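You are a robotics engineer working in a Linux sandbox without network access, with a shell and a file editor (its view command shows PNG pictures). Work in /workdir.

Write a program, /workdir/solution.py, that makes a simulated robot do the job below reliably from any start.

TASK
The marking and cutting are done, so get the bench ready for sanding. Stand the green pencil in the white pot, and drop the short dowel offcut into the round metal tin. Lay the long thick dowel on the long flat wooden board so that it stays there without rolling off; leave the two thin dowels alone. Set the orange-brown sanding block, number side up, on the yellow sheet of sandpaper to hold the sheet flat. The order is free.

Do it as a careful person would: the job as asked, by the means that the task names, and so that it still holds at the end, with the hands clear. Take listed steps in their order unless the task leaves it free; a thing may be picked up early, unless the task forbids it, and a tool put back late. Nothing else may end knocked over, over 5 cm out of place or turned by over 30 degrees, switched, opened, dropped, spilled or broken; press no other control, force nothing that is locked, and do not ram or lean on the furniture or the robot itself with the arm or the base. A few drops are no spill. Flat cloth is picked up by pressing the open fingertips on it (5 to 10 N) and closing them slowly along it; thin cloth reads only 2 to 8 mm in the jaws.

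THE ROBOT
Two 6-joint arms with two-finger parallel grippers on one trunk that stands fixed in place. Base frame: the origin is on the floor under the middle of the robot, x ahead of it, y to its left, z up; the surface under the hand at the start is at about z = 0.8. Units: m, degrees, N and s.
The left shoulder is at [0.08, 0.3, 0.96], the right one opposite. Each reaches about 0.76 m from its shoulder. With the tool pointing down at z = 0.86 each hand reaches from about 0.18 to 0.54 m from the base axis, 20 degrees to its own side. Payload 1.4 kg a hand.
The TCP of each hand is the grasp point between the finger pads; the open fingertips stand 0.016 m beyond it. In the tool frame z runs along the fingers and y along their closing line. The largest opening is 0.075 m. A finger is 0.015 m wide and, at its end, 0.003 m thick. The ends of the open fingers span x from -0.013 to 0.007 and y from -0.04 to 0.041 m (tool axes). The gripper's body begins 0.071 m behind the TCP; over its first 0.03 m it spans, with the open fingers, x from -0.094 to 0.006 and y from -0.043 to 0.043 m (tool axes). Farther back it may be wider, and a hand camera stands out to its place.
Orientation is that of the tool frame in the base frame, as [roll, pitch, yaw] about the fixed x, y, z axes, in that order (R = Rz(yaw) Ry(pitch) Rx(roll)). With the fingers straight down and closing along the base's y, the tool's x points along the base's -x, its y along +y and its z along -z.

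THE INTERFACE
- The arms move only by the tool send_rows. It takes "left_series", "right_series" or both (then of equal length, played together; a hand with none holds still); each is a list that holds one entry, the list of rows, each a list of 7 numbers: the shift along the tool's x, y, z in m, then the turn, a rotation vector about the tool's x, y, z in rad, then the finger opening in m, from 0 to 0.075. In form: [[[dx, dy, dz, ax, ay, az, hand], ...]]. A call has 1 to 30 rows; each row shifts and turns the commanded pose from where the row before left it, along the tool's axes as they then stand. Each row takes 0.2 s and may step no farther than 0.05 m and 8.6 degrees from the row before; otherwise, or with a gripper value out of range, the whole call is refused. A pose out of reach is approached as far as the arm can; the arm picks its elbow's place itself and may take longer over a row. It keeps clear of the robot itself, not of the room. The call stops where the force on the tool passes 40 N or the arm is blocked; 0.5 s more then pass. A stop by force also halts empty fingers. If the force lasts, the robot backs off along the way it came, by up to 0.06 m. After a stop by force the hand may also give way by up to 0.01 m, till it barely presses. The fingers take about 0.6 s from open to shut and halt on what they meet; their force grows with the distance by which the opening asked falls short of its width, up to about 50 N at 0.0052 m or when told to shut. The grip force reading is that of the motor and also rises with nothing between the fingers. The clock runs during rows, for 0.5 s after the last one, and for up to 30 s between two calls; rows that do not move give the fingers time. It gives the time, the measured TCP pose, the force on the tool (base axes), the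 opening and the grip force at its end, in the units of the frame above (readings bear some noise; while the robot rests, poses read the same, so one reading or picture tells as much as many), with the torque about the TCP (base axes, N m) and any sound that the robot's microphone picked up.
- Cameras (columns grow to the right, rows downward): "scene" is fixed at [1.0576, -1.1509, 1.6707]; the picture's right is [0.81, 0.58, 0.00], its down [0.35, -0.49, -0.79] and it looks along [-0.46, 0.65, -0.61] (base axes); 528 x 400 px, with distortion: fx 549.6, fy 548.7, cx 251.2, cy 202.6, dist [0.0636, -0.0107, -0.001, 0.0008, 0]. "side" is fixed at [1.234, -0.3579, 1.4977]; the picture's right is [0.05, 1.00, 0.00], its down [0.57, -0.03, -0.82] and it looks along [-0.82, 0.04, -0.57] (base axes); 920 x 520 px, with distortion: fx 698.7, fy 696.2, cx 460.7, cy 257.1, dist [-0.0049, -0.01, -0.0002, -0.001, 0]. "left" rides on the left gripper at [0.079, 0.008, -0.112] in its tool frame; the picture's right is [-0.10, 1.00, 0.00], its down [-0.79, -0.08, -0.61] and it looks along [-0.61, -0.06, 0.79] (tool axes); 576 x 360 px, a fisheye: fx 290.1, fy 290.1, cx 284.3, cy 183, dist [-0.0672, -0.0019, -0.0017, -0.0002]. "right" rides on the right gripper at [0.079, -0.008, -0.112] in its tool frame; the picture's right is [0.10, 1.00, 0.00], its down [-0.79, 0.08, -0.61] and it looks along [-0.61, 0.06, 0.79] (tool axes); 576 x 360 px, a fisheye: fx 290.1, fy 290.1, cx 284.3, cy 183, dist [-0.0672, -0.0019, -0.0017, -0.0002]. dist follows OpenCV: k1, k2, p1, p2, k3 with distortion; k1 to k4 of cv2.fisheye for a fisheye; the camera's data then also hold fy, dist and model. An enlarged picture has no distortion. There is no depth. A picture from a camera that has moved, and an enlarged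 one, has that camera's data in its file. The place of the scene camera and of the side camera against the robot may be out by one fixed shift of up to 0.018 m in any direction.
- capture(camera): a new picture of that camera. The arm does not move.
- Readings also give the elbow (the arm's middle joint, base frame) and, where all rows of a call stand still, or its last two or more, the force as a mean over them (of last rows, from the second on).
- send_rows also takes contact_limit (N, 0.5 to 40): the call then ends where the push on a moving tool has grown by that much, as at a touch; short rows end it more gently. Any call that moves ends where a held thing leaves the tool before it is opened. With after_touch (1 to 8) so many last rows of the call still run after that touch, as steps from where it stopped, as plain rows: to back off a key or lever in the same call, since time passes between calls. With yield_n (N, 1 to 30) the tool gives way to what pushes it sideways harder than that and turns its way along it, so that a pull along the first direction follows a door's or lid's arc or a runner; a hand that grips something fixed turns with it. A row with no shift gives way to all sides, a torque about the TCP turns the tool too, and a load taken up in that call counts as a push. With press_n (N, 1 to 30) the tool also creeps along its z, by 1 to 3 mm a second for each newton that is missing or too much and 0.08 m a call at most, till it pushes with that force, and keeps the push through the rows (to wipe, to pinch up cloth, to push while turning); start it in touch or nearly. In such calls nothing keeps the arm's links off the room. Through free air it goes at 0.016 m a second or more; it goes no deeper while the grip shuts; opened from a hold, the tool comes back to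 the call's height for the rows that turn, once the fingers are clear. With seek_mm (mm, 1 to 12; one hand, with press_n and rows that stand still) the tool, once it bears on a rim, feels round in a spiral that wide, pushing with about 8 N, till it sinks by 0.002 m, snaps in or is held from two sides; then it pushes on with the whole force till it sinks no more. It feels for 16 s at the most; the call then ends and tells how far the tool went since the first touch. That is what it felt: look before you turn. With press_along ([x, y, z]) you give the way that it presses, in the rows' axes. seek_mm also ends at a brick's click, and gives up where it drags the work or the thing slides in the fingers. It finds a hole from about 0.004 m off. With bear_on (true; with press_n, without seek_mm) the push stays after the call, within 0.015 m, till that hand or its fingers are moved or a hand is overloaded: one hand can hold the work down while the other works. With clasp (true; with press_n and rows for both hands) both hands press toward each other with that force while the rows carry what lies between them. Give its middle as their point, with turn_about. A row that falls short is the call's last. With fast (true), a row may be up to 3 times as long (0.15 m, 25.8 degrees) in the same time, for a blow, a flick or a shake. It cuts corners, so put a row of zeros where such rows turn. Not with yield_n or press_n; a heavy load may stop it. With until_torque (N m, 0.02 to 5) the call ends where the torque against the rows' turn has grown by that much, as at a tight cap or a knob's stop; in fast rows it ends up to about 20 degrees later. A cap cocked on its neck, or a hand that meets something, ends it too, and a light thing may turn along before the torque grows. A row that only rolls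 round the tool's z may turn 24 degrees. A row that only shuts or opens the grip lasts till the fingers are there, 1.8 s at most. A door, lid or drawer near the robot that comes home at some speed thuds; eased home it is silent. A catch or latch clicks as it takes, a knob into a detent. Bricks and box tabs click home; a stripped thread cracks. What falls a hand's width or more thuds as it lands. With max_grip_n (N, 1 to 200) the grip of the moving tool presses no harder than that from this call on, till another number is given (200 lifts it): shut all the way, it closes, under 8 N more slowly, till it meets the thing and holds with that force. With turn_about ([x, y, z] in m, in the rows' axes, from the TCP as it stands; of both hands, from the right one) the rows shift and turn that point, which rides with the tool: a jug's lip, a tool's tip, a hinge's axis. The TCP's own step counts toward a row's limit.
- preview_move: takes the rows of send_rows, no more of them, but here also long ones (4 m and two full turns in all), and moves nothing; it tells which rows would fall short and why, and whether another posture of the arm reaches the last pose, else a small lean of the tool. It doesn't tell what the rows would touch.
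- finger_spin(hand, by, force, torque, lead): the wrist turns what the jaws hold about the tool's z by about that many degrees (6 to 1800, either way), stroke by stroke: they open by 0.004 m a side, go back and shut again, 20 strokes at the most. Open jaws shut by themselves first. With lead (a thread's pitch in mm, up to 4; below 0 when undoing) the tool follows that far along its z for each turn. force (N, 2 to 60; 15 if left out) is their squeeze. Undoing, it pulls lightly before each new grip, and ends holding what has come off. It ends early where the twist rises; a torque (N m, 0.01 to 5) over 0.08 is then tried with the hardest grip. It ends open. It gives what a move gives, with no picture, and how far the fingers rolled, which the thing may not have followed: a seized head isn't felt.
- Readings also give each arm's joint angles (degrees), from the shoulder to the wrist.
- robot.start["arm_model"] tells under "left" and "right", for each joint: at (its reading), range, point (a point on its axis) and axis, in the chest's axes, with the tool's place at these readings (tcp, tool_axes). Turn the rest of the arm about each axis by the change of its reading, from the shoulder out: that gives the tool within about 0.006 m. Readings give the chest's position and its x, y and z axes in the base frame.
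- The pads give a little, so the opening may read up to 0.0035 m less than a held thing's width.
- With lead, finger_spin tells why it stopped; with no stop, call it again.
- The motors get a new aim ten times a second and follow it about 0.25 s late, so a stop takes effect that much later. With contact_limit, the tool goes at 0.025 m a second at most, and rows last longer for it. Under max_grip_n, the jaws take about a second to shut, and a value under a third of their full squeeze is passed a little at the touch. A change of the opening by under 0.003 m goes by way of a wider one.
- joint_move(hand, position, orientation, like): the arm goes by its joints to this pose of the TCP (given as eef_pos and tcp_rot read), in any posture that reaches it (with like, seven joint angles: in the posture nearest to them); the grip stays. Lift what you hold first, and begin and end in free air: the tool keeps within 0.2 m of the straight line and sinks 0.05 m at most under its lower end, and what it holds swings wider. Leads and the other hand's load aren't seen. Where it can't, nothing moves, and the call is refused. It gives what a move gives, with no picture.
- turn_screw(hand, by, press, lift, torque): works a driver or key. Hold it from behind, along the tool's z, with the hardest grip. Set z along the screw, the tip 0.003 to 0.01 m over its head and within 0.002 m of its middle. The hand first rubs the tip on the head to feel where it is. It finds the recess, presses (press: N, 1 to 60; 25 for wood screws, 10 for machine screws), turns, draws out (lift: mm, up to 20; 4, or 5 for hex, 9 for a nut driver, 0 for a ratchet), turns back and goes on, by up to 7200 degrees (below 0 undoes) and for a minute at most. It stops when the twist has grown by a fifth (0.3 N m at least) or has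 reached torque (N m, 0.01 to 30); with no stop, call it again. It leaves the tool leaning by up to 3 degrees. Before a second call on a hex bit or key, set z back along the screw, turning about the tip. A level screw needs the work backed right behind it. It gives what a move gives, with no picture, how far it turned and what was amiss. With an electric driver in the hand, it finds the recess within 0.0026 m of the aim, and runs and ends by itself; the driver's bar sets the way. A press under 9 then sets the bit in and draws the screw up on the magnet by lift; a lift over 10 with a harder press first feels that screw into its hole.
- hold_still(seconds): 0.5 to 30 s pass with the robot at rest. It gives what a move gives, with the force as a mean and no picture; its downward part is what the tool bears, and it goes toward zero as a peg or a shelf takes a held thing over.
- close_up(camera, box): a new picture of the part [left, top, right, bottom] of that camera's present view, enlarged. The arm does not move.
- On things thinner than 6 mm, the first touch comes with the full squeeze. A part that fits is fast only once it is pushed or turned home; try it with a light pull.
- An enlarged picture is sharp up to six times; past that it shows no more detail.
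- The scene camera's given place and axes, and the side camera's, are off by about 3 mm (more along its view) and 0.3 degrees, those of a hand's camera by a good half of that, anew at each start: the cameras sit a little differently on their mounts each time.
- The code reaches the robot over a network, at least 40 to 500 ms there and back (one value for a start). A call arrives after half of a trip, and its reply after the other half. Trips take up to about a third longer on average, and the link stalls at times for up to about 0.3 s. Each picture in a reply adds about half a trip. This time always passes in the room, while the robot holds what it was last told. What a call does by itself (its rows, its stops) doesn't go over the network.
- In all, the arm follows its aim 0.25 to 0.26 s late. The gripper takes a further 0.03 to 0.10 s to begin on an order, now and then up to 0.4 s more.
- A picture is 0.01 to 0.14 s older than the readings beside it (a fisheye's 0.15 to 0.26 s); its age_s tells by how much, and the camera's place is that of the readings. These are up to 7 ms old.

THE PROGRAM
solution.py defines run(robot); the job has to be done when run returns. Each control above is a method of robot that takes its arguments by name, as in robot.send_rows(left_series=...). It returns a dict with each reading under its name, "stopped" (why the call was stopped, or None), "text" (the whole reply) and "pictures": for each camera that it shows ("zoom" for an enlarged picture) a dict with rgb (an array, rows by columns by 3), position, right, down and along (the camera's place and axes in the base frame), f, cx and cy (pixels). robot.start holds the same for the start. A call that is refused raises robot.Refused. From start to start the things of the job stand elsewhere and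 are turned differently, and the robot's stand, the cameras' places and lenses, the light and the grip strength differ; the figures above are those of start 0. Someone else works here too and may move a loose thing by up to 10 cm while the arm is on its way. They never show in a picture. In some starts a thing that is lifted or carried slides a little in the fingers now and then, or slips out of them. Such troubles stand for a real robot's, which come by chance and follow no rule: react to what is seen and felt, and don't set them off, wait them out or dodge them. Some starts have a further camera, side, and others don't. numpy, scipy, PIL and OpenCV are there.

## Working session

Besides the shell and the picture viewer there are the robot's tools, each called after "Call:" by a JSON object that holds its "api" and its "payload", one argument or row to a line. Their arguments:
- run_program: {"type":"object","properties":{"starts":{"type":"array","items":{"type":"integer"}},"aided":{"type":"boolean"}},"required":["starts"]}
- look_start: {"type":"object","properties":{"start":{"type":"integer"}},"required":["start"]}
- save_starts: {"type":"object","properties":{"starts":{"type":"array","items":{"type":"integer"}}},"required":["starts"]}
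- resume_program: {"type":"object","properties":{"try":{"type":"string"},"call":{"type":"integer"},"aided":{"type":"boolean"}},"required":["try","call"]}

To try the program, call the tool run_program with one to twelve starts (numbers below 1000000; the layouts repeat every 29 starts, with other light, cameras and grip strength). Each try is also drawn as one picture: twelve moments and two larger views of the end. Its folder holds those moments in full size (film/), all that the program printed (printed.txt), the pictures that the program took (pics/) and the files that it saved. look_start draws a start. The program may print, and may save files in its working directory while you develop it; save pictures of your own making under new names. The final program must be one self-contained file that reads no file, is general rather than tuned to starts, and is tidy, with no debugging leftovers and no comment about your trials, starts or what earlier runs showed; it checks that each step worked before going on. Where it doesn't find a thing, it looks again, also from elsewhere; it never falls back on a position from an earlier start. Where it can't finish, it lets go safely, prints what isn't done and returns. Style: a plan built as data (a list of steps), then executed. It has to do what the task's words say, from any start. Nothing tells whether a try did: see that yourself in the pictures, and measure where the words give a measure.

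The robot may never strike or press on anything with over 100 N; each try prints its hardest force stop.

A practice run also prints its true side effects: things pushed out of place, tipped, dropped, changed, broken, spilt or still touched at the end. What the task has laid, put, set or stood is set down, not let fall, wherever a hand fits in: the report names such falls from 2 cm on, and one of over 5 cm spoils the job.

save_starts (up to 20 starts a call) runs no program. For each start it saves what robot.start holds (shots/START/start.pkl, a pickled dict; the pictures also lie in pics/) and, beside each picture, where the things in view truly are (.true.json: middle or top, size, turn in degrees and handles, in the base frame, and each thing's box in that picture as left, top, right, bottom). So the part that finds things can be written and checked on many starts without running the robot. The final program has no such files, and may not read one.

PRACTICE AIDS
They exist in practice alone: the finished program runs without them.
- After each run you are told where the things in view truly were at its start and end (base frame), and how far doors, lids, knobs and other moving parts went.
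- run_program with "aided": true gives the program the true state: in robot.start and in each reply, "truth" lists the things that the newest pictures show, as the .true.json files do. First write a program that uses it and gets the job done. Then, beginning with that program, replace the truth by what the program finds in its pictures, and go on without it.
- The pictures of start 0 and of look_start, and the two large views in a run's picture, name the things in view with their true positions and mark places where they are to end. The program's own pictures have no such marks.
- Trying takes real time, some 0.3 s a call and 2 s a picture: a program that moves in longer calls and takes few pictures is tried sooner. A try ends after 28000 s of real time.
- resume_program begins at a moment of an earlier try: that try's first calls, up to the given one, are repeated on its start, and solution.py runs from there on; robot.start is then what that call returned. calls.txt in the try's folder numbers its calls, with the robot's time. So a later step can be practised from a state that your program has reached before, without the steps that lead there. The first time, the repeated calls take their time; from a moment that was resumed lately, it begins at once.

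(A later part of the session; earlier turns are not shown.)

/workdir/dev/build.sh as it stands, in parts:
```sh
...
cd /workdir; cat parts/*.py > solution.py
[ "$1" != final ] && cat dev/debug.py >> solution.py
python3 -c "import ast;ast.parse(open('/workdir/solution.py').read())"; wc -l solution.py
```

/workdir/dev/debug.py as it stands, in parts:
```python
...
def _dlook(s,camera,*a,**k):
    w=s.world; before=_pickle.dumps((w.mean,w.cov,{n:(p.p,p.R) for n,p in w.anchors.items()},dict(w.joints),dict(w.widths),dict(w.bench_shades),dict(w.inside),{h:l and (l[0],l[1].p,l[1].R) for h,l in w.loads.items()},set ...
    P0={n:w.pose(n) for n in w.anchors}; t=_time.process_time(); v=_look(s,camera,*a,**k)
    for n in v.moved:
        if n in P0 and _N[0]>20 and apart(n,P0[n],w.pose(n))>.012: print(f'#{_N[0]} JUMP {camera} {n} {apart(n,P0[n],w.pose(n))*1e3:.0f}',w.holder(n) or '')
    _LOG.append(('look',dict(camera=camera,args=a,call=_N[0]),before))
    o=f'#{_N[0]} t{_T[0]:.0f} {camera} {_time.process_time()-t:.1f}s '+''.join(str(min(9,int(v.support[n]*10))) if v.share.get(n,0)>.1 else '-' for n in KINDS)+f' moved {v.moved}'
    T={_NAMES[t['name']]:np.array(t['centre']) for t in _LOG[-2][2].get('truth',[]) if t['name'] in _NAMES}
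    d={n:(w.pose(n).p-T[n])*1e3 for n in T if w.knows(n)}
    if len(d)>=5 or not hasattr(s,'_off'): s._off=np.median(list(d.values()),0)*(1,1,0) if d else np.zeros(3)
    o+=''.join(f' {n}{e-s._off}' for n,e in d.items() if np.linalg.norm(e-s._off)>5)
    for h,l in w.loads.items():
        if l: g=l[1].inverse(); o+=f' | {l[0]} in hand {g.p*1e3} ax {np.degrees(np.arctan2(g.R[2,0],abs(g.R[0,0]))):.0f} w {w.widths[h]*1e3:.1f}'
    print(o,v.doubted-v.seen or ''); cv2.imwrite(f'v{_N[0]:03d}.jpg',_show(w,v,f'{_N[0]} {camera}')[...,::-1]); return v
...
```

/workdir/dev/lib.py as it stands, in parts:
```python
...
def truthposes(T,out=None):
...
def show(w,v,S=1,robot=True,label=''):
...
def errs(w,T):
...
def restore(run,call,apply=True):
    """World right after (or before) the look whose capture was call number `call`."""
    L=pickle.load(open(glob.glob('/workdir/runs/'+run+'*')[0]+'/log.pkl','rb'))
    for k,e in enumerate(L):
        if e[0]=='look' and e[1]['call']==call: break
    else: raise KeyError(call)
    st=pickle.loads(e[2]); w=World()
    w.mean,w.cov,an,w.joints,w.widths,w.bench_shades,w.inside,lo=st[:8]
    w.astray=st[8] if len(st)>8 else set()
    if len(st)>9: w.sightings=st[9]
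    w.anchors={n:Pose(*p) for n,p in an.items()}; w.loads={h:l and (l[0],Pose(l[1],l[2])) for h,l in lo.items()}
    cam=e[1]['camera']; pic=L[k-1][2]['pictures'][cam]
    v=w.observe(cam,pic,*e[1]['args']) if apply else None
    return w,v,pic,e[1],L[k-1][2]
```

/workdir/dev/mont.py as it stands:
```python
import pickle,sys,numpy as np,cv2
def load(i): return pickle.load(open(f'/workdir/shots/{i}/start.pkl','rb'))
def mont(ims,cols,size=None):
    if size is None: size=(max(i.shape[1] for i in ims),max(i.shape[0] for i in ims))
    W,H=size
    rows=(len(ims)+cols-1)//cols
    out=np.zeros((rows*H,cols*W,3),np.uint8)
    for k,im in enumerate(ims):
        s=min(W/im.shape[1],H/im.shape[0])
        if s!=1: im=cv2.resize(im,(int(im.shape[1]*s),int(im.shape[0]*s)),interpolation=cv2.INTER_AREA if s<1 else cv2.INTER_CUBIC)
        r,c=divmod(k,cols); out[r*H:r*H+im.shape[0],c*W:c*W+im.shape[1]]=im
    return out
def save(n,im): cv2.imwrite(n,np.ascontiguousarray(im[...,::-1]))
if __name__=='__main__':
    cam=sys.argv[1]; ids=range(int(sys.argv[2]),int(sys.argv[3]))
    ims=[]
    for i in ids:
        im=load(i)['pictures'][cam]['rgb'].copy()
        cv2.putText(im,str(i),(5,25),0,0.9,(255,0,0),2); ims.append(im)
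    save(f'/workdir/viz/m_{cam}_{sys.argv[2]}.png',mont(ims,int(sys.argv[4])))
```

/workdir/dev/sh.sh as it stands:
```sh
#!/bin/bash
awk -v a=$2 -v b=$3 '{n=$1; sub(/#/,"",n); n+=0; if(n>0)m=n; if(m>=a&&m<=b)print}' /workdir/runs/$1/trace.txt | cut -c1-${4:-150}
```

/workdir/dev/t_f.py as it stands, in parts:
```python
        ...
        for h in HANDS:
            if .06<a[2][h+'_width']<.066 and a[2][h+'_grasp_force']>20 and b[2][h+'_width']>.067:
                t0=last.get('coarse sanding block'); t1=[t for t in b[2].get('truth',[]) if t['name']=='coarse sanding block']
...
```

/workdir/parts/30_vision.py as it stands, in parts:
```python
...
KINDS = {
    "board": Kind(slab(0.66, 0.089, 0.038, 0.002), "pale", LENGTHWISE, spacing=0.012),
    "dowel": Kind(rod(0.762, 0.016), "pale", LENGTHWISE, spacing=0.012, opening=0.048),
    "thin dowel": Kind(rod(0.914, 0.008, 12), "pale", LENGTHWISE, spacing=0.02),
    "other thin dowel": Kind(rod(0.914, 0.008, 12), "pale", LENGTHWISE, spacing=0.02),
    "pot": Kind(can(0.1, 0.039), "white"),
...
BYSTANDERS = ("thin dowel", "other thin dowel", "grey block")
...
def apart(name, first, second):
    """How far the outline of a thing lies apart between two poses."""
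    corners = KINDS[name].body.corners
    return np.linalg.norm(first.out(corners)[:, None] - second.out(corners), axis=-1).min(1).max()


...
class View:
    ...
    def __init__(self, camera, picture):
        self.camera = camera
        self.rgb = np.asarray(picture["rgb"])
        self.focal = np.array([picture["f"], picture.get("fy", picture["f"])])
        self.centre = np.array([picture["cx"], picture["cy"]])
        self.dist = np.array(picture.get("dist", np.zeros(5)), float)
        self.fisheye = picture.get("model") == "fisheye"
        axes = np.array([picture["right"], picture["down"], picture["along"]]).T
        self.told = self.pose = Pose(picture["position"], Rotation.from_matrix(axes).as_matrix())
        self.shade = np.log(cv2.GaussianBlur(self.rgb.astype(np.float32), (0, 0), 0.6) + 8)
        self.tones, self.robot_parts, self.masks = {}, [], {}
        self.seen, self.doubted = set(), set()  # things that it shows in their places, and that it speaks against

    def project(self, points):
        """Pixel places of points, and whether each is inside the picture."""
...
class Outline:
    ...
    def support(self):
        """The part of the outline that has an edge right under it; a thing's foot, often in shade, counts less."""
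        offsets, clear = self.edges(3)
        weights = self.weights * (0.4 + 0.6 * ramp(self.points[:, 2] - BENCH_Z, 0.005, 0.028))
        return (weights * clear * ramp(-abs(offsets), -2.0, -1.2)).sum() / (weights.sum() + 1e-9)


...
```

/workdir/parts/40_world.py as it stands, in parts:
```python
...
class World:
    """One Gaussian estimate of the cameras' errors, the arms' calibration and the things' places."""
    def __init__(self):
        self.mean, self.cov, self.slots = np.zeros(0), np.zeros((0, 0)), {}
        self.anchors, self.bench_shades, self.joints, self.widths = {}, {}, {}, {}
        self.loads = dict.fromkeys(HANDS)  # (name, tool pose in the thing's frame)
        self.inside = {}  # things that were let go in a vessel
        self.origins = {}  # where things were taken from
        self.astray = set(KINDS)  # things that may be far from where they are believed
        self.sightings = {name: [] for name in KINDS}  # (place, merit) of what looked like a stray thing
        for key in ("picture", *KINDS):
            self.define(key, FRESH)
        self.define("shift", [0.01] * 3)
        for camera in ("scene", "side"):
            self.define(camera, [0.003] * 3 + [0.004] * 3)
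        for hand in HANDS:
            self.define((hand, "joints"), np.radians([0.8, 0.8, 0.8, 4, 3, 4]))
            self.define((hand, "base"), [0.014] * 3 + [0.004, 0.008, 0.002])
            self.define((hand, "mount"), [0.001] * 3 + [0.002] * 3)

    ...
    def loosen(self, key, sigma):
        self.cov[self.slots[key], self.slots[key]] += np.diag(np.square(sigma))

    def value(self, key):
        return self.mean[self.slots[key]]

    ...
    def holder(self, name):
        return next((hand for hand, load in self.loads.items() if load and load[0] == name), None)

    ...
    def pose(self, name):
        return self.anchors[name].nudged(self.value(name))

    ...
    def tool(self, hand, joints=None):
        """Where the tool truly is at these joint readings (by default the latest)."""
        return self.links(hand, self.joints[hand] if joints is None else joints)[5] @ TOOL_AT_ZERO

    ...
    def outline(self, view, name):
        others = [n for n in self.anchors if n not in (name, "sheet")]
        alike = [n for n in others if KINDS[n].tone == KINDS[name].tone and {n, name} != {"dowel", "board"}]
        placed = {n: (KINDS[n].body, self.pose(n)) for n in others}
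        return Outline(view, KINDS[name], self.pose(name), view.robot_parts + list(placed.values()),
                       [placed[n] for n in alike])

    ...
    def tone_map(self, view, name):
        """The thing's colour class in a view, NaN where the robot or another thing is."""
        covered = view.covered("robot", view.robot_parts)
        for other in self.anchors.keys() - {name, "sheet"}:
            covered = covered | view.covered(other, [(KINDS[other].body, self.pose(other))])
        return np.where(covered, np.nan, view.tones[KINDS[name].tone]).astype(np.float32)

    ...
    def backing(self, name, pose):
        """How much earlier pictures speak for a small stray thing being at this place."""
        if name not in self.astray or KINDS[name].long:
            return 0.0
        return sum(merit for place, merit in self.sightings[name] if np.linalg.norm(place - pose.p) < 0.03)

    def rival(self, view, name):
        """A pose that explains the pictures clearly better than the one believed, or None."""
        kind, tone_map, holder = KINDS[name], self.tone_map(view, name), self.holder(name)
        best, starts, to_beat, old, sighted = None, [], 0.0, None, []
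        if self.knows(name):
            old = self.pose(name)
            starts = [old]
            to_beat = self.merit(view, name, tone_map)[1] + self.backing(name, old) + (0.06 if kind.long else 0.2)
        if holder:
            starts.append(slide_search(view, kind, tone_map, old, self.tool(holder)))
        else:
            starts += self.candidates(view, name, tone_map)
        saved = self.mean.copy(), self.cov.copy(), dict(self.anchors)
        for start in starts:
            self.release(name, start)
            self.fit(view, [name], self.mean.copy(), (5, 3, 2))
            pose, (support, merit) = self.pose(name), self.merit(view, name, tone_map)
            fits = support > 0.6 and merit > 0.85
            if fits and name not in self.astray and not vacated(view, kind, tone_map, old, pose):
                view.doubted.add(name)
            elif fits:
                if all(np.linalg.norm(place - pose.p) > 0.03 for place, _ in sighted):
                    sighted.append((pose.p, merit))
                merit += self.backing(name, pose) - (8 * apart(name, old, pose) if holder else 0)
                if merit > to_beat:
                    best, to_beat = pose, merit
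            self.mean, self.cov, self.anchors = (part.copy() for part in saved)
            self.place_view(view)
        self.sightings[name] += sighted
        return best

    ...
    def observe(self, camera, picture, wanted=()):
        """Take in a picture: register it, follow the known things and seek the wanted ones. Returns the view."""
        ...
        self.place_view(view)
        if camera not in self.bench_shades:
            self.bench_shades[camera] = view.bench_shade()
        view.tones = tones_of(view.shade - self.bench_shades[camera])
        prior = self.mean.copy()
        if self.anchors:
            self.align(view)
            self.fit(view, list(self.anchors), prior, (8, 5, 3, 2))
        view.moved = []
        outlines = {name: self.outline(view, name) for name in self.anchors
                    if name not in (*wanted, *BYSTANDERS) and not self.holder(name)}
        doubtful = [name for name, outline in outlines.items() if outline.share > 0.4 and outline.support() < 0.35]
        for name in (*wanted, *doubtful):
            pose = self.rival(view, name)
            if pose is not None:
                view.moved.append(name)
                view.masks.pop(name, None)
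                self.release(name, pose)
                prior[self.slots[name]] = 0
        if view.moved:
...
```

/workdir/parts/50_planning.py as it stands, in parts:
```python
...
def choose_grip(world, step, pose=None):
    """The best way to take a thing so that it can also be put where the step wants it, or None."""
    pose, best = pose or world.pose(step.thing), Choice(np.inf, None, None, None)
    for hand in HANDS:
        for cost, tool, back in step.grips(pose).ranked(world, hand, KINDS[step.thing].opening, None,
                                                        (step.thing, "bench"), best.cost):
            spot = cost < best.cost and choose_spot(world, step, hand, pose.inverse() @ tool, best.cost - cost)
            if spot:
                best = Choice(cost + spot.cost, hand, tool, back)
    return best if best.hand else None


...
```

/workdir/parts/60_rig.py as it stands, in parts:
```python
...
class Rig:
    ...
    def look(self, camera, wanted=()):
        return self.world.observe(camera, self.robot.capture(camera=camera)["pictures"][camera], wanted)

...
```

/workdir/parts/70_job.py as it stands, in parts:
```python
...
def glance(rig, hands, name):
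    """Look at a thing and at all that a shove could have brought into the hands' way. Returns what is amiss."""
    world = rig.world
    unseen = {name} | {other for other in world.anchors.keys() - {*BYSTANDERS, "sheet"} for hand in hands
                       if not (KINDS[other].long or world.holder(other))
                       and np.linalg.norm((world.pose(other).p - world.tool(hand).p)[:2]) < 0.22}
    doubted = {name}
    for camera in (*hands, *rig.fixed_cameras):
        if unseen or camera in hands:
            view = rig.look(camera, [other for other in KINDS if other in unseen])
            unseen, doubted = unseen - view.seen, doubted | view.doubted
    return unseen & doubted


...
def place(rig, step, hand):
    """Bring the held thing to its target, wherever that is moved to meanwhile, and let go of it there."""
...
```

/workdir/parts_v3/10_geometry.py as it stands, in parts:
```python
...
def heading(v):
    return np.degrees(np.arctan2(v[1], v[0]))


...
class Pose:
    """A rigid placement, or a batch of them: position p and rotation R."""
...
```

View /workdir/viz/a.png

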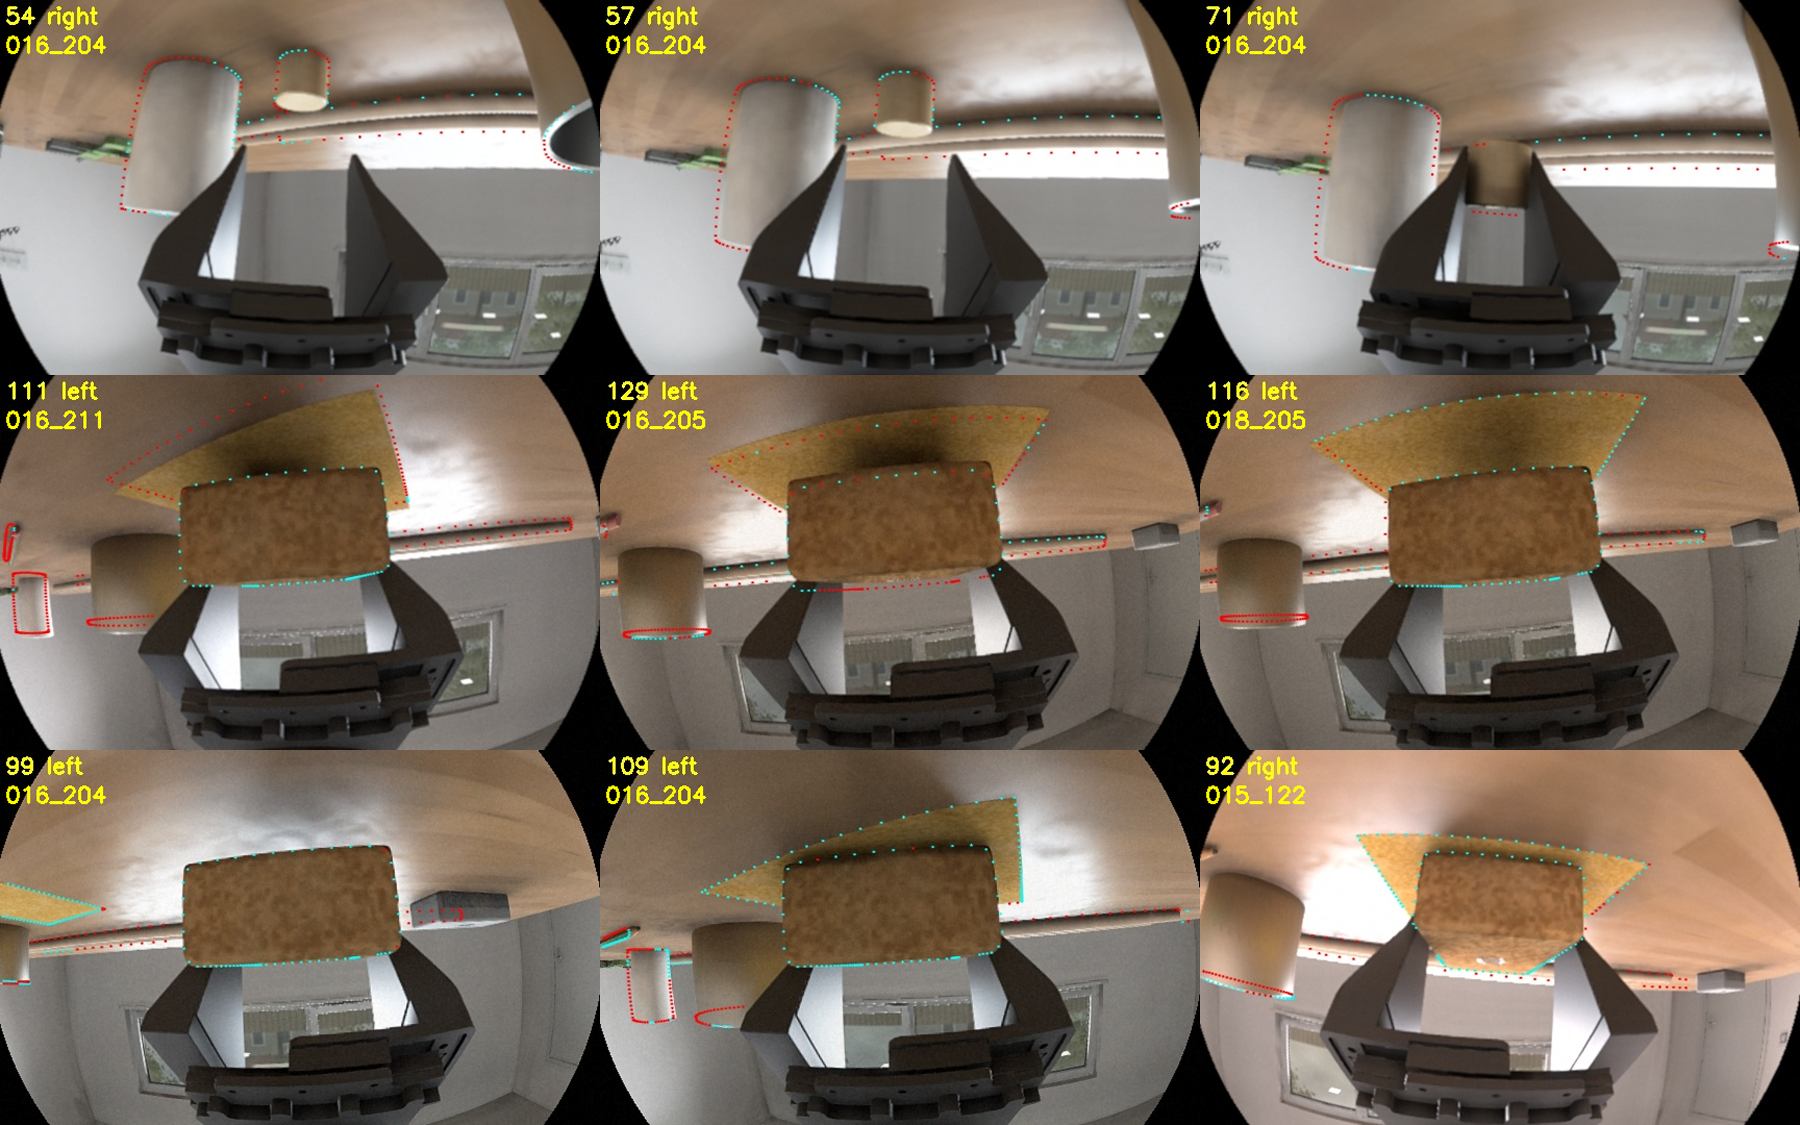

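```bash
cd /workdir/dev; export OPENBLAS_NUM_THREADS=1; cat > t_r.py <<'E'
from lib import *
run,c,name=sys.argv[1],int(sys.argv[2]),sys.argv[3]
w,v,pic,e,r=restore(run,c,False); print(e, w.astray)
_m=World.merit
def m(s,view,n,tm):
    o=_m(s,view,n,tm); P=s.pose(n)
    if n==name: print(n,P.p*1e3,round(heading(P.R[:,0])),'support %.2f merit %.2f share %.2f'%(*o,s.outline(view,n).share),'backing',s.backing(n,P))
    return o
World.merit=m
v=w.observe(e['camera'],pic,*e['args'])
uv,_=v.project(w.pose(name).p); x,y=uv.astype(int); R=int(sys.argv[4]) if len(sys.argv)>4 else 50
x=np.clip(x,R,v.rgb.shape[1]-R);y=np.clip(y,R,v.rgb.shape[0]-R)
crop=lambda a:cv2.resize(a[y-R:y+R,x-R:x+R],(450,450),interpolation=cv2.INTER_NEAREST)
g=lambda a:np.repeat((np.nan_to_num(a,nan=.3)*255).astype(np.uint8)[...,None],3,2)
cv2.imwrite('/workdir/viz/a.png',np.hstack([crop(v.rgb),crop(g(w.tone_map(v,name))),crop(g(v.tones['yellow'])),crop(show(w,v,1,False))])[...,::-1])
E
python t_r.py 018_start208 182 block; python t_r.py 018_start208 181 block
```

```text
{'camera': 'scene', 'args': (['block'],), 'call': 182} {'grey block', 'pencil', 'offcut', 'block', 'other thin dowel'}
block [ 556.4 -146.9  816. ] 149 support 0.90 merit 1.51 share 1.00 backing 1.5072498322320176
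block [ 556.3 -146.9  816. ] 149 support 0.90 merit 1.51 share 1.00 backing 1.5072498322320176
block [ 556.4 -146.9  816. ] 149 support 0.90 merit 1.52 share 1.00 backing 1.5072498322320176
block [ 562.5 -181.1  816. ] 9 support 0.63 merit 1.09 share 1.00 backing 1.074793569828657
block [ 530.5 -157.8  816. ] 99 support 0.59 merit 0.96 share 1.00 backing 1.5072498322320176
block [ 574.5 -161.9  816. ] 32 support 0.61 merit 0.92 share 1.00 backing 2.5820434020606746
{'camera': 'scene', 'args': (['block', 'sheet'],), 'call': 181} {'block', 'other thin dowel', 'pencil', 'grey block', 'offcut'}
block [ 556.4 -146.9  816. ] 149 support 0.89 merit 1.50 share 1.00 backing 0
block [ 556.3 -146.9  816. ] 149 support 0.89 merit 1.51 share 1.00 backing 0
block [ 556.3 -147.   816. ] 149 support 0.89 merit 1.50 share 1.00 backing 0
block [ 562.9 -180.8  816. ] 8 support 0.62 merit 1.07 share 1.00 backing 0
block [ 530.6 -157.6  816. ] 99 support 0.58 merit 0.95 share 1.00 backing 0
block [ 577.8 -178.7  816. ] 10 support 0.67 merit 0.88 share 1.00 backing 0
```

View /workdir/viz/a.png

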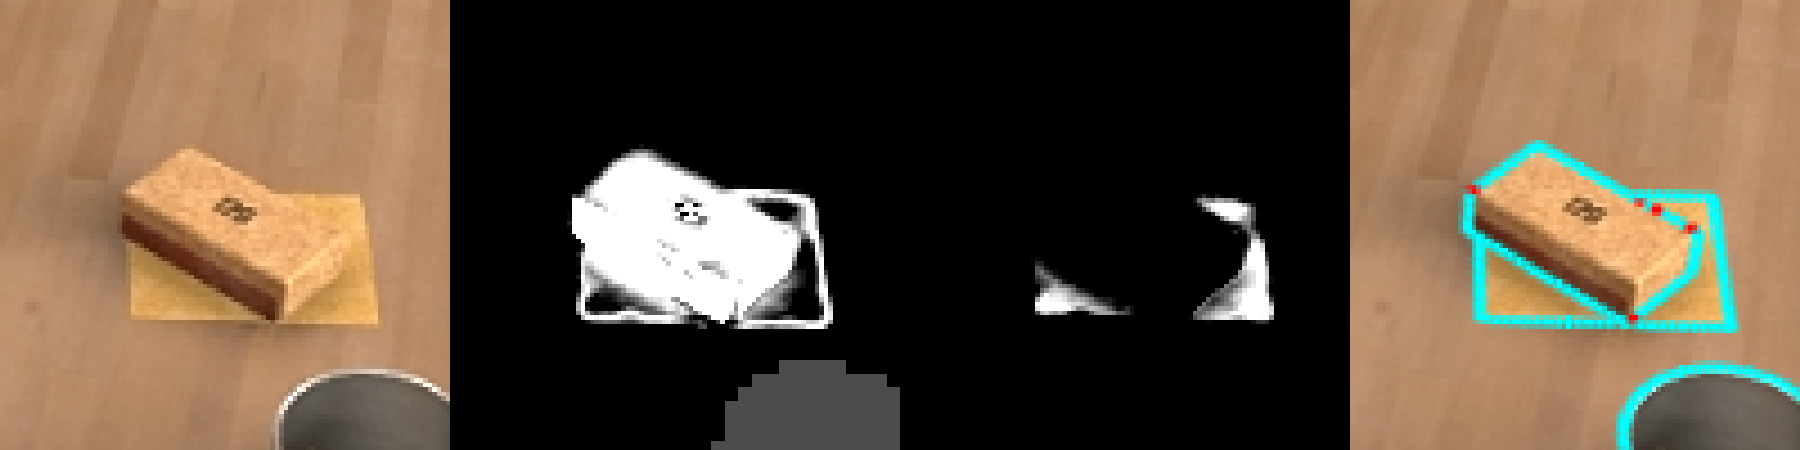

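```bash
cd /workdir/dev; export OPENBLAS_NUM_THREADS=1; python t_r.py 018_start208 129 pencil 150; cp ../viz/a.png ../viz/b.png;  python t_r.py 018_start212 35 pencil 100; python -c "
import cv2,numpy as np
cv2.imwrite('/workdir/viz/a.png',np.vstack([cv2.imread('/workdir/viz/b.png'),cv2.imread('/workdir/viz/a.png')]))"; grep -o 'pencil\[[^]]*\]' ../runs/018_start212/trace.txt | uniq | head -20
```

```text
{'camera': 'right', 'args': (['pot', 'tin', 'pencil'],), 'call': 129} {'offcut', 'grey block', 'other thin dowel'}
pencil [ 538.  -416.6  804. ] 79 support 0.94 merit 1.25 share 0.68 backing 0.0
pencil [ 537.5 -419.5  804. ] 79 support 0.99 merit 1.38 share 0.72 backing 0.0
pencil [ 534.3 -436.1  804. ] 79 support 0.96 merit 1.45 share 0.76 backing 0.0
pencil [ 537.5 -419.6  804. ] 79 support 0.99 merit 1.38 share 0.72 backing 0.0
pencil [ 528.8 -465.4  804. ] 79 support 0.90 merit 1.33 share 0.72 backing 0.0
{'camera': 'right', 'args': (['board', 'pencil'],), 'call': 35} {'other thin dowel', 'grey block'}
pencil [ 455.4 -272.5  804. ] 76 support 0.92 merit 1.69 share 1.00 backing 0.0
pencil [ 456.4 -269.3  804. ] 76 support 0.97 merit 1.79 share 1.00 backing 0.0
pencil [ 460.1 -254.4  804. ] 76 support 0.97 merit 1.95 share 1.00 backing 0.0
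pencil [ 462.1 -246.5  804. ] 76 support 0.90 merit 1.76 share 1.00 backing 0.0
pencil [ 456.5 -268.8  804. ] 76 support 0.97 merit 1.79 share 1.00 backing 0.0
pencil [ 449.7 -297.2  804. ] 76 support 0.70 merit 1.20 share 1.00 backing 0.0
pencil[-2.4 -7.9 -0. ]
pencil[-2.3 -7.5 -0. ]
pencil[-2.3 -7.6 -0. ]
pencil[-2.3 -9.6 -0. ]
pencil[-2.6 -9.  -0. ]
pencil[-2.8 -9.  -0. ]
pencil[-2.8 -8.8 -0. ]
pencil[-2.9 -8.7 -0. ]
pencil[-2.9 -8.6 -0. ]
pencil[-3.4 -8.7 -0. ]
pencil[ 1.5  9.3 -0. ]
pencil[ 1.8  8.9 -0. ]
pencil[1.8 8.9 0. ]
pencil[1.8 8.8 0. ]
pencil[1.8 8.6 0. ]
pencil[1.8 8.5 0. ]
pencil[1.8 8.7 0. ]
pencil[1.7 8.7 0. ]
pencil[1.7 8.5 0. ]
pencil[1.6 8.6 0. ]
```

View /workdir/viz/a.png

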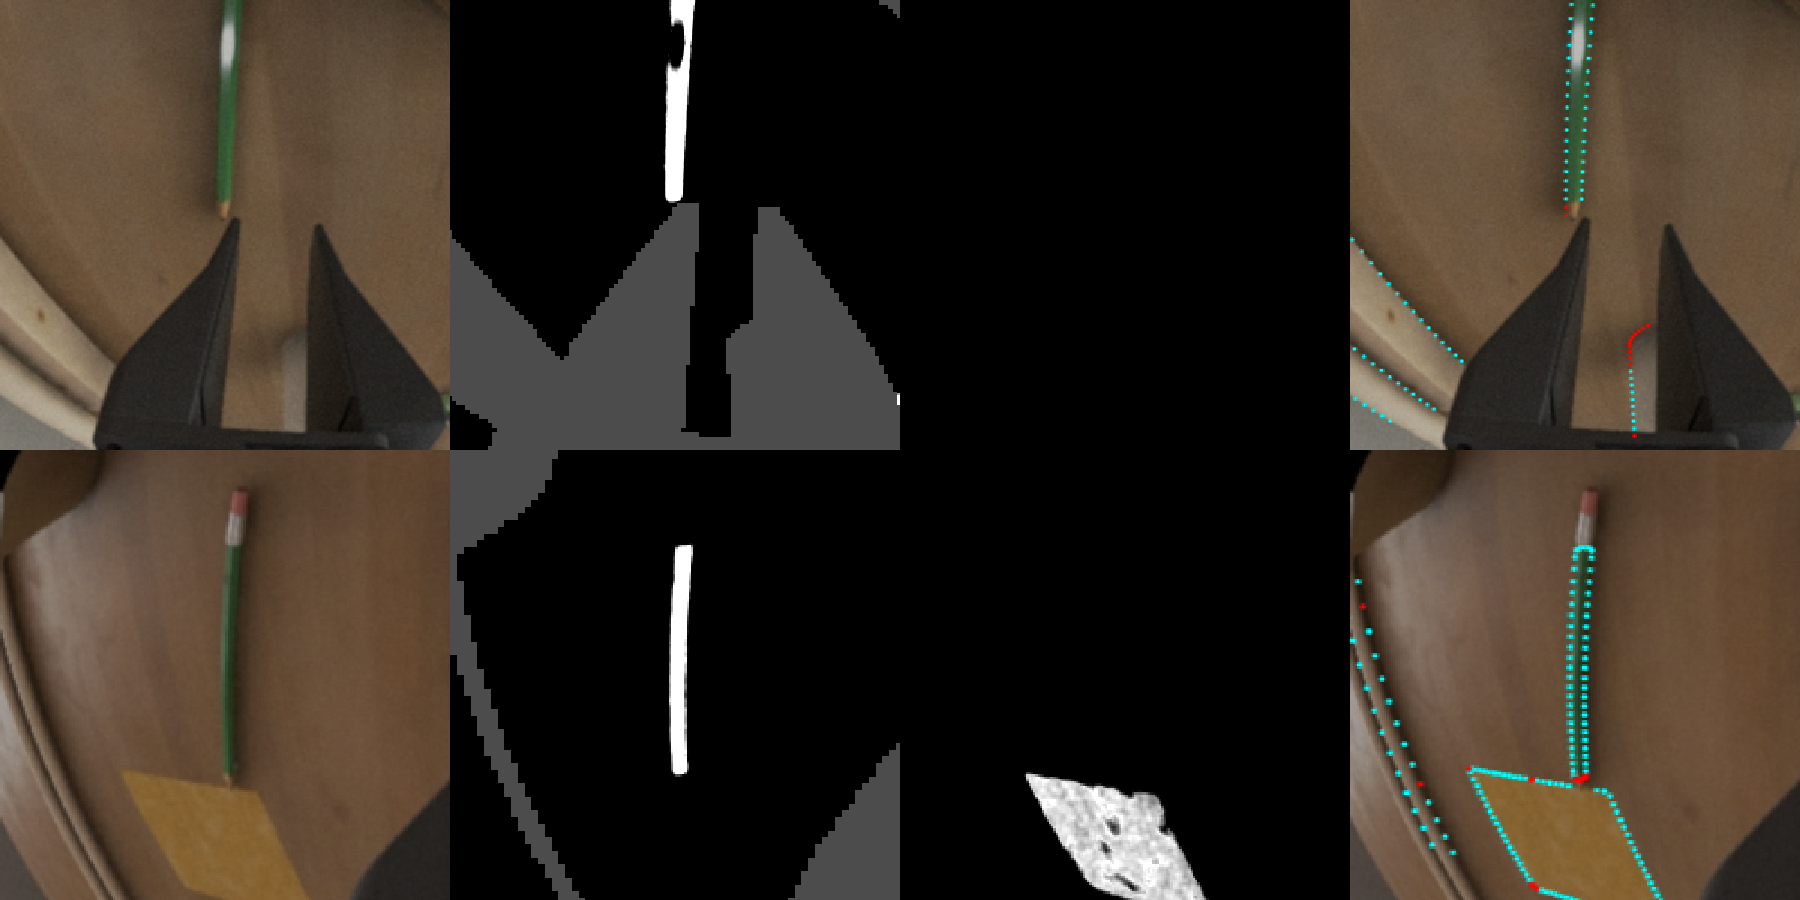

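```bash
cd /workdir/dev; export OPENBLAS_NUM_THREADS=1; cat > t_l.py <<'E'
from lib import *
ims=[]
for run,c in (('018_start208',105),('016_start211',111),('016_start205',129),('018_start205',116),('016_start204',54),('016_start204',71)):
  for sig in (0,1.0):
    w,v,pic,e,r=restore(run,c,False); cam=e['camera']; m0=w.value((cam,'joints')).copy(); p0=w.tool(cam).p
    w.loosen((cam,'joints'),np.radians([.1,.3,.3,1,.5,.5])*sig)
    if w.loads[cam]: pass
    v=w.observe(cam,pic,[]); T=truthposes(r['truth'])
    print(run,c,sig,'dq',np.degrees(w.value((cam,'joints'))-m0),'dtool',(w.tool(cam).p-p0)*1e3,{k:round(s,1) for k,s in v.support.items() if v.share[k]>.1},v.moved,errs(w,T))
    ims.append(show(w,v,1,False,f'{run} {c} {sig}'))
save('/workdir/viz/a.png',mont(ims,4,(480,300)))
E
python t_l.py | sed 's/np.float64//g'; ./sh.sh 018_start208 92 104 170
```

```text
018_start208 105 0 dq [-0.1 -0.7  0.1  0.2  0.3 -0. ] dtool [ 0.5 -0.4  3.3] {'thin dowel': (0.0), 'pot': (0.0), 'block': (0.7), 'sheet': (0.0), 'pencil': (0.9)} ['pencil'] off [-1.7 14.8] pen 111/4!!! pot 3 [offcut MISSING] tin 2 dow 0 boa 0 blo 7 she 0 [other thin dowel MISSING] 
018_start208 105 1.0 dq [ 0.2  0.3  0.5  0.3 -0.8 -0.5] dtool [-1.9  1.5 -8.3] {'thin dowel': (0.5), 'pot': (0.2), 'block': (0.4), 'sheet': (0.7), 'pencil': (0.7)} [] off [-1.9 14.4] pen 4 pot 3 [offcut MISSING] tin 2 dow 0 boa 0 blo 8 she 1 [other thin dowel MISSING] 
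016_start211 111 0 dq [-0.   0.1 -0.  -0.  -0.   0. ] dtool [-0.3  0.1 -0.4] {'thin dowel': (0.0), 'pot': (0.0), 'tin': (0.0), 'block': (1.0), 'sheet': (0.3), 'pencil': (0.1)} [] off [1.6 1. ] pen 5 pot 0 [offcut MISSING] tin 1 dow 0 boa 0 blo 7 she 2 [other thin dowel MISSING] 
016_start211 111 1.0 dq [ 0.1  0.3  0.3  0.6 -1.  -0.4] dtool [-3.5  1.1 -8.2] {'thin dowel': (0.6), 'pot': (0.4), 'tin': (0.0), 'block': (0.4), 'sheet': (0.7), 'pencil': (0.4)} [] off [1.5 1. ] pen 5 pot 0 [offcut MISSING] tin 1 dow 0 boa 0 blo 7 she 3 [other thin dowel MISSING] 
016_start205 129 0 dq [ 0.1  0.3 -0.   0.1 -0.3  0.2] dtool [-0.1 -0.3 -2.4] {'thin dowel': (0.5), 'tin': (0.3), 'block': (0.4), 'sheet': (0.2)} [] off [-9.8  6.8] pen 5 pot 3 [offcut MISSING] tin 0 dow 0 boa 1 blo 2 she 0 
016_start205 129 1.0 dq [ 0.   0.2  0.1  0.4 -0.6 -0.1] dtool [-2. -0. -4.] {'thin dowel': (0.7), 'tin': (0.3), 'block': (0.4), 'sheet': (0.2)} [] off [-9.7  6.9] pen 5 pot 3 [offcut MISSING] tin 0 dow 0 boa 1 blo 2 she 0 
018_start205 116 0 dq [ 0.  -0.1 -0.   0.1  0.1 -0. ] dtool [0.3 0.5 0.7] {'thin dowel': (0.3), 'tin': (0.0), 'block': (0.9), 'sheet': (0.7)} [] off [-9.5  7.1] pen 4 pot 1 [offcut MISSING] tin 1 dow 0 boa 1 blo 3 she 1 
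018_start205 116 1.0 dq [-0.   0.4  0.2  0.5 -0.5 -0.3] dtool [-3.4  0.9 -6.2] {'thin dowel': (0.7), 'tin': (0.3), 'block': (0.3), 'sheet': (0.1)} [] off [-9.4  7. ] pen 4 pot 1 [offcut MISSING] tin 1 dow 0 boa 1 blo 3 she 1 
016_start204 54 0 dq [ 0.1  0.5  0.  -0.4  0.   0. ] dtool [-1.5  1.3 -3.7] {'thin dowel': (0.4), 'other thin dowel': (0.2), 'pot': (0.4), 'tin': (0.6), 'offcut': (0.4)} [] off [-0.4  4.7] pen 7 pot 2 off 1 tin 1 dow 2 boa 2 blo 1 she 0 
016_start204 54 1.0 dq [-0.   0.4  0.2  1.5 -0.2 -0.5] dtool [-7.9 -0.1 -9.1] {'thin dowel': (0.9), 'other thin dowel': (0.0), 'pot': (0.2), 'tin': (0.1), 'offcut': (0.2)} [] off [-0.5  4.8] pen 7 pot 2 off 1 tin 1 dow 2 boa 2 blo 2 she 1 
016_start204 71 0 dq [-0.  0.  0.  0.  0. -0.] dtool [-0.2 -0.  -0.6] {'thin dowel': (0.9), 'other thin dowel': (0.0), 'pot': (0.2), 'tin': (0.1), 'offcut': (0.0)} [] off [-0.3  4.8] pen 7 pot 3 off 3 tin 1 dow 2 boa 2 blo 2 she 1 
016_start204 71 1.0 dq [-0.   0.3  0.2  1.2 -0.1 -0.2] dtool [-5.9  0.3 -7. ] {'thin dowel': (0.4), 'other thin dowel': (0.0), 'pot': (0.2), 'tin': (0.2), 'offcut': (0.4)} [] off [-0.3  4.8] pen 7 pot 3 off 3 tin 1 dow 2 boa 2 blo 2 she 1 
#92 settle x1 to [536.1 103.1 883.1] err [ 2.3 -1.3  2.6] first [ 2.3 -1.3  2.6] lead [-3.3 -3.  -7.2] F [-0.1  0.5  0.8]
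#93 t205 left 0.6s 986--689--- moved ['block'] 
#94 settle x1 to [538.5  92.5 860.9] err [-1.4 -1.1 -0.8] first [-1.4 -1.1 -0.8] lead [-2.2 -1.2 -6.8] F [0.6 0.7 1.5]
#95 t208 left 0.6s 985--6791-- moved [] {'pencil'}
#97 settle x2 to [540.   88.4 848.3] err [ 1.2 -0.2 -0.7] first [-1.9  0.7 -1.9] lead [-0.7 -2.  -1.6] F [-0.7  0.5  0.9]
#98 settle x1 to [541.7  83.1 832.5] err [-0.2  0.3  0.1] first [-0.2  0.3  0.1] lead [-1.5 -2.  -5.1] F [-6.1  2.3  1.1]
#99 settle x1 to [543.1  78.9 819.9] err [-2.   0.7 -0.3] first [-2.   0.7 -0.3] lead [ 0.6 -2.8 -4.5] F [-3.8  2.2  1.1]
#100 jaws 0 -> 62.8 grip 58.7 moved [ 2.3 -1.7  0.7]
#103 t222 left 0.3s 971--19---- moved [] | block in hand [ 0.2 -0.8  6.2] ax -48 w 62.8 {'thin dowel', 'tin'}
#104 travel left to [ 554.7 -144.   848.5] err [ -1.5   3.3 -11.6]
```

View /workdir/viz/a.png

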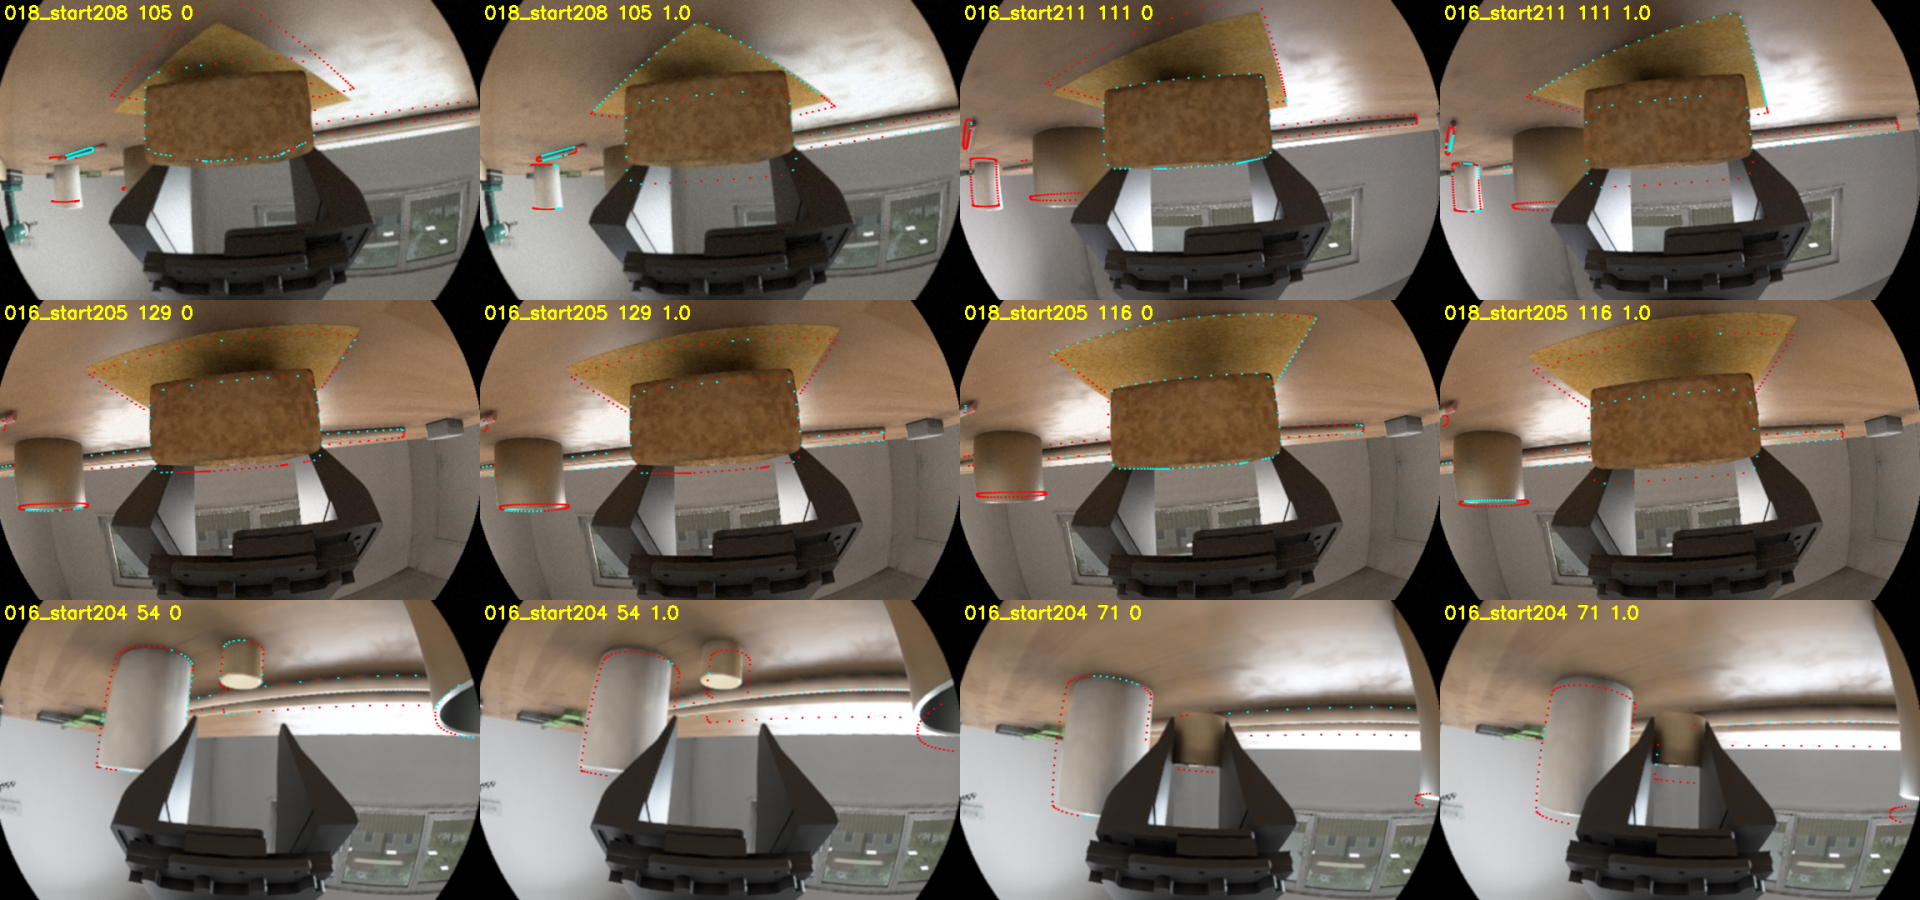

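```bash
cd /workdir; cp -r parts parts_v4; python - <<'E'
import re
def sub(f,a,b):
    s=open(f).read(); assert s.count(a)==1,(f,a,s.count(a)); open(f,'w').write(s.replace(a,b))
W='parts/40_world.py'
sub(W,'''# (place, merit) of what looked like a stray thing''','''# for each picture, (pose, merit) of what looked like it''')
sub(W,'''        """How much earlier pictures speak for a small stray thing being at this place."""''','''        """How much earlier pictures speak for a small stray thing being in this pose."""''')
sub(W,'''        return sum(merit for place, merit in self.sightings[name] if np.linalg.norm(place - pose.p) < 0.03)
''','''        return sum(max((merit for other, merit in sighted if apart(name, other, pose) < 0.03), default=0.0)
                   for sighted in self.sightings[name])
''')
sub(W,'''        best, starts, to_beat, old, sighted = None, [], 0.0, None, []
''','''        best, starts, to_beat, old, sighted = None, [], 0.0, None, []
        margin = 0.06 if kind.long else 0.2
''')
sub(W,'''self.backing(name, old) + (0.06 if kind.long else 0.2)''','''self.backing(name, old) + margin''')
sub(W,'''                if all(np.linalg.norm(place - pose.p) > 0.03 for place, _ in sighted):
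                    sighted.append((pose.p, merit))
''','''                sighted.append((pose, merit))
''')
sub(W,'''                    best, to_beat = pose, merit
''','''                    best = pose
                to_beat = max(to_beat, merit + margin * (start is old and not (holder or name in self.astray)))
''')
sub(W,'''        self.sightings[name] += sighted
''','''        self.sightings[name].append(sighted)
''')
sub(W,'''        view.moved = []
        outlines = {name: self.outline(view, name) for name in self.anchors
                    if name not in (*wanted, *BYSTANDERS) and not self.holder(name)}
''','''        from_above = view.pose.R[2, 2] < -0.35  # a level view has glare and little depth
        outlines = {name: self.outline(view, name) for name in self.anchors
                    if from_above and name not in (*wanted, *BYSTANDERS) and not self.holder(name)}
''')
sub('parts/30_vision.py','''        self.tones, self.robot_parts, self.masks = {}, [], {}
''','''        self.tones, self.robot_parts, self.masks, self.moved = {}, [], {}, []
''')
sub('parts/70_job.py','''            view = rig.look(camera, [other for other in KINDS if other in unseen])
            unseen, doubted = unseen - view.seen, doubted | view.doubted''','''            view = rig.look(camera, [name] if camera in hands else [other for other in KINDS if other in unseen])
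            unseen, doubted = unseen - view.seen, doubted | view.doubted''')
sub('dev/debug.py','''set(w.astray),w.sightings))''','''set(w.astray),{n:[[(p.p,p.R,m) for p,m in s] for s in S] for n,S in w.sightings.items()},1))''')
sub('dev/lib.py','''    if len(st)>9: w.sightings=st[9]''','''    if len(st)>10: w.sightings={n:[[(Pose(p,R),m) for p,R,m in s] for s in S] for n,S in st[9].items()}''')
sub('dev/t_f.py','''_grasp_force']>20''','''_grasp_force']>3''')
E
cd dev; export OPENBLAS_NUM_THREADS=1; python t_f.py 018; cat t_survey.py; grep -n "anchors)\|self.anchors = " ../parts/40_world.py
```

```text
018_start205  | l t266 foot [0.801, 0.834] tilt 1>0 by [ 0.  0. -2.]
018_start206  | r t206 foot [0.8, 0.834] tilt 1>0 by [ 0.  0. -1.]
018_start208  | l t248 foot [0.8, 0.837] tilt 2>0 by [ 0.  0. -2.]
018_start209  | r t273 foot [0.8, 0.847] tilt 7>0 by [ 2.  0. -8.]
018_start212  | r t194 foot [0.8, 0.833] tilt 0>0 by [ 0.  0. -1.]
018_start214  | r t209 foot [0.8, 0.834] tilt 0>0 by [ 0.  0. -1.]
# replay the survey of logged runs: python t_survey.py GLOB [noside]
from lib import *
skip=sys.argv[2:]
for d in sorted(glob.glob(f'/workdir/runs/{sys.argv[1]}/log.pkl')):
    L=pickle.load(open(d,'rb')); w=World(); n=0; t=time.time(); i=int(d.split('start')[1].split('/')[0]); o=''; ims=[]
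    for e in L:
        if e[0]!='look' and 'right_eef_pos' in e[2]: feed(w,e[2])
        if e[0]=='capture':
            n+=1; c=e[1]['camera']
            if n>7: break
            if c in skip: continue
            P={k:w.pose(k) for k in w.anchors}
            v=w.observe(c,e[2]['pictures'][c],[k for k in KINDS if (k in w.astray or KINDS[k].long) and (c not in HANDS or k not in BYSTANDERS)]); ims.append(show(w,v,robot=False,label=f'{i} {n} {c}'))
            o+=''.join(f' {c[:2]}:{k}:{apart(k,P[k],w.pose(k))*1e3:.0f}' for k in v.moved if k in P and 'thin' not in k and apart(k,P[k],w.pose(k))>.02)
    T=starttruth(i); d0=T['sheet'].p
    th=sorted(tuple(np.round((w.pose(k).p-d0)[:2]*1e3)) for k in w.anchors if 'thin' in k)
    print(i,f'{time.time()-t:.0f}s',' '.join(x for x in errs(w,T).replace('!!! ','!!!|').split('|')) if '!!!' in errs(w,T) or 'MISS' in errs(w,T) else 'ok',o,[(int(a),int(b)) for a,b in th],flush=True)
    save(f'/workdir/viz/s{i}{len(skip)}.png',mont(ims,3,(576,360)))
257:        saved = self.mean.copy(), self.cov.copy(), dict(self.anchors)
271:            self.mean, self.cov, self.anchors = (part.copy() for part in saved)
304:            self.fit(view, list(self.anchors), prior, (8, 5, 3, 2))
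317:            self.fit(view, list(self.anchors), prior, (5, 3))
```

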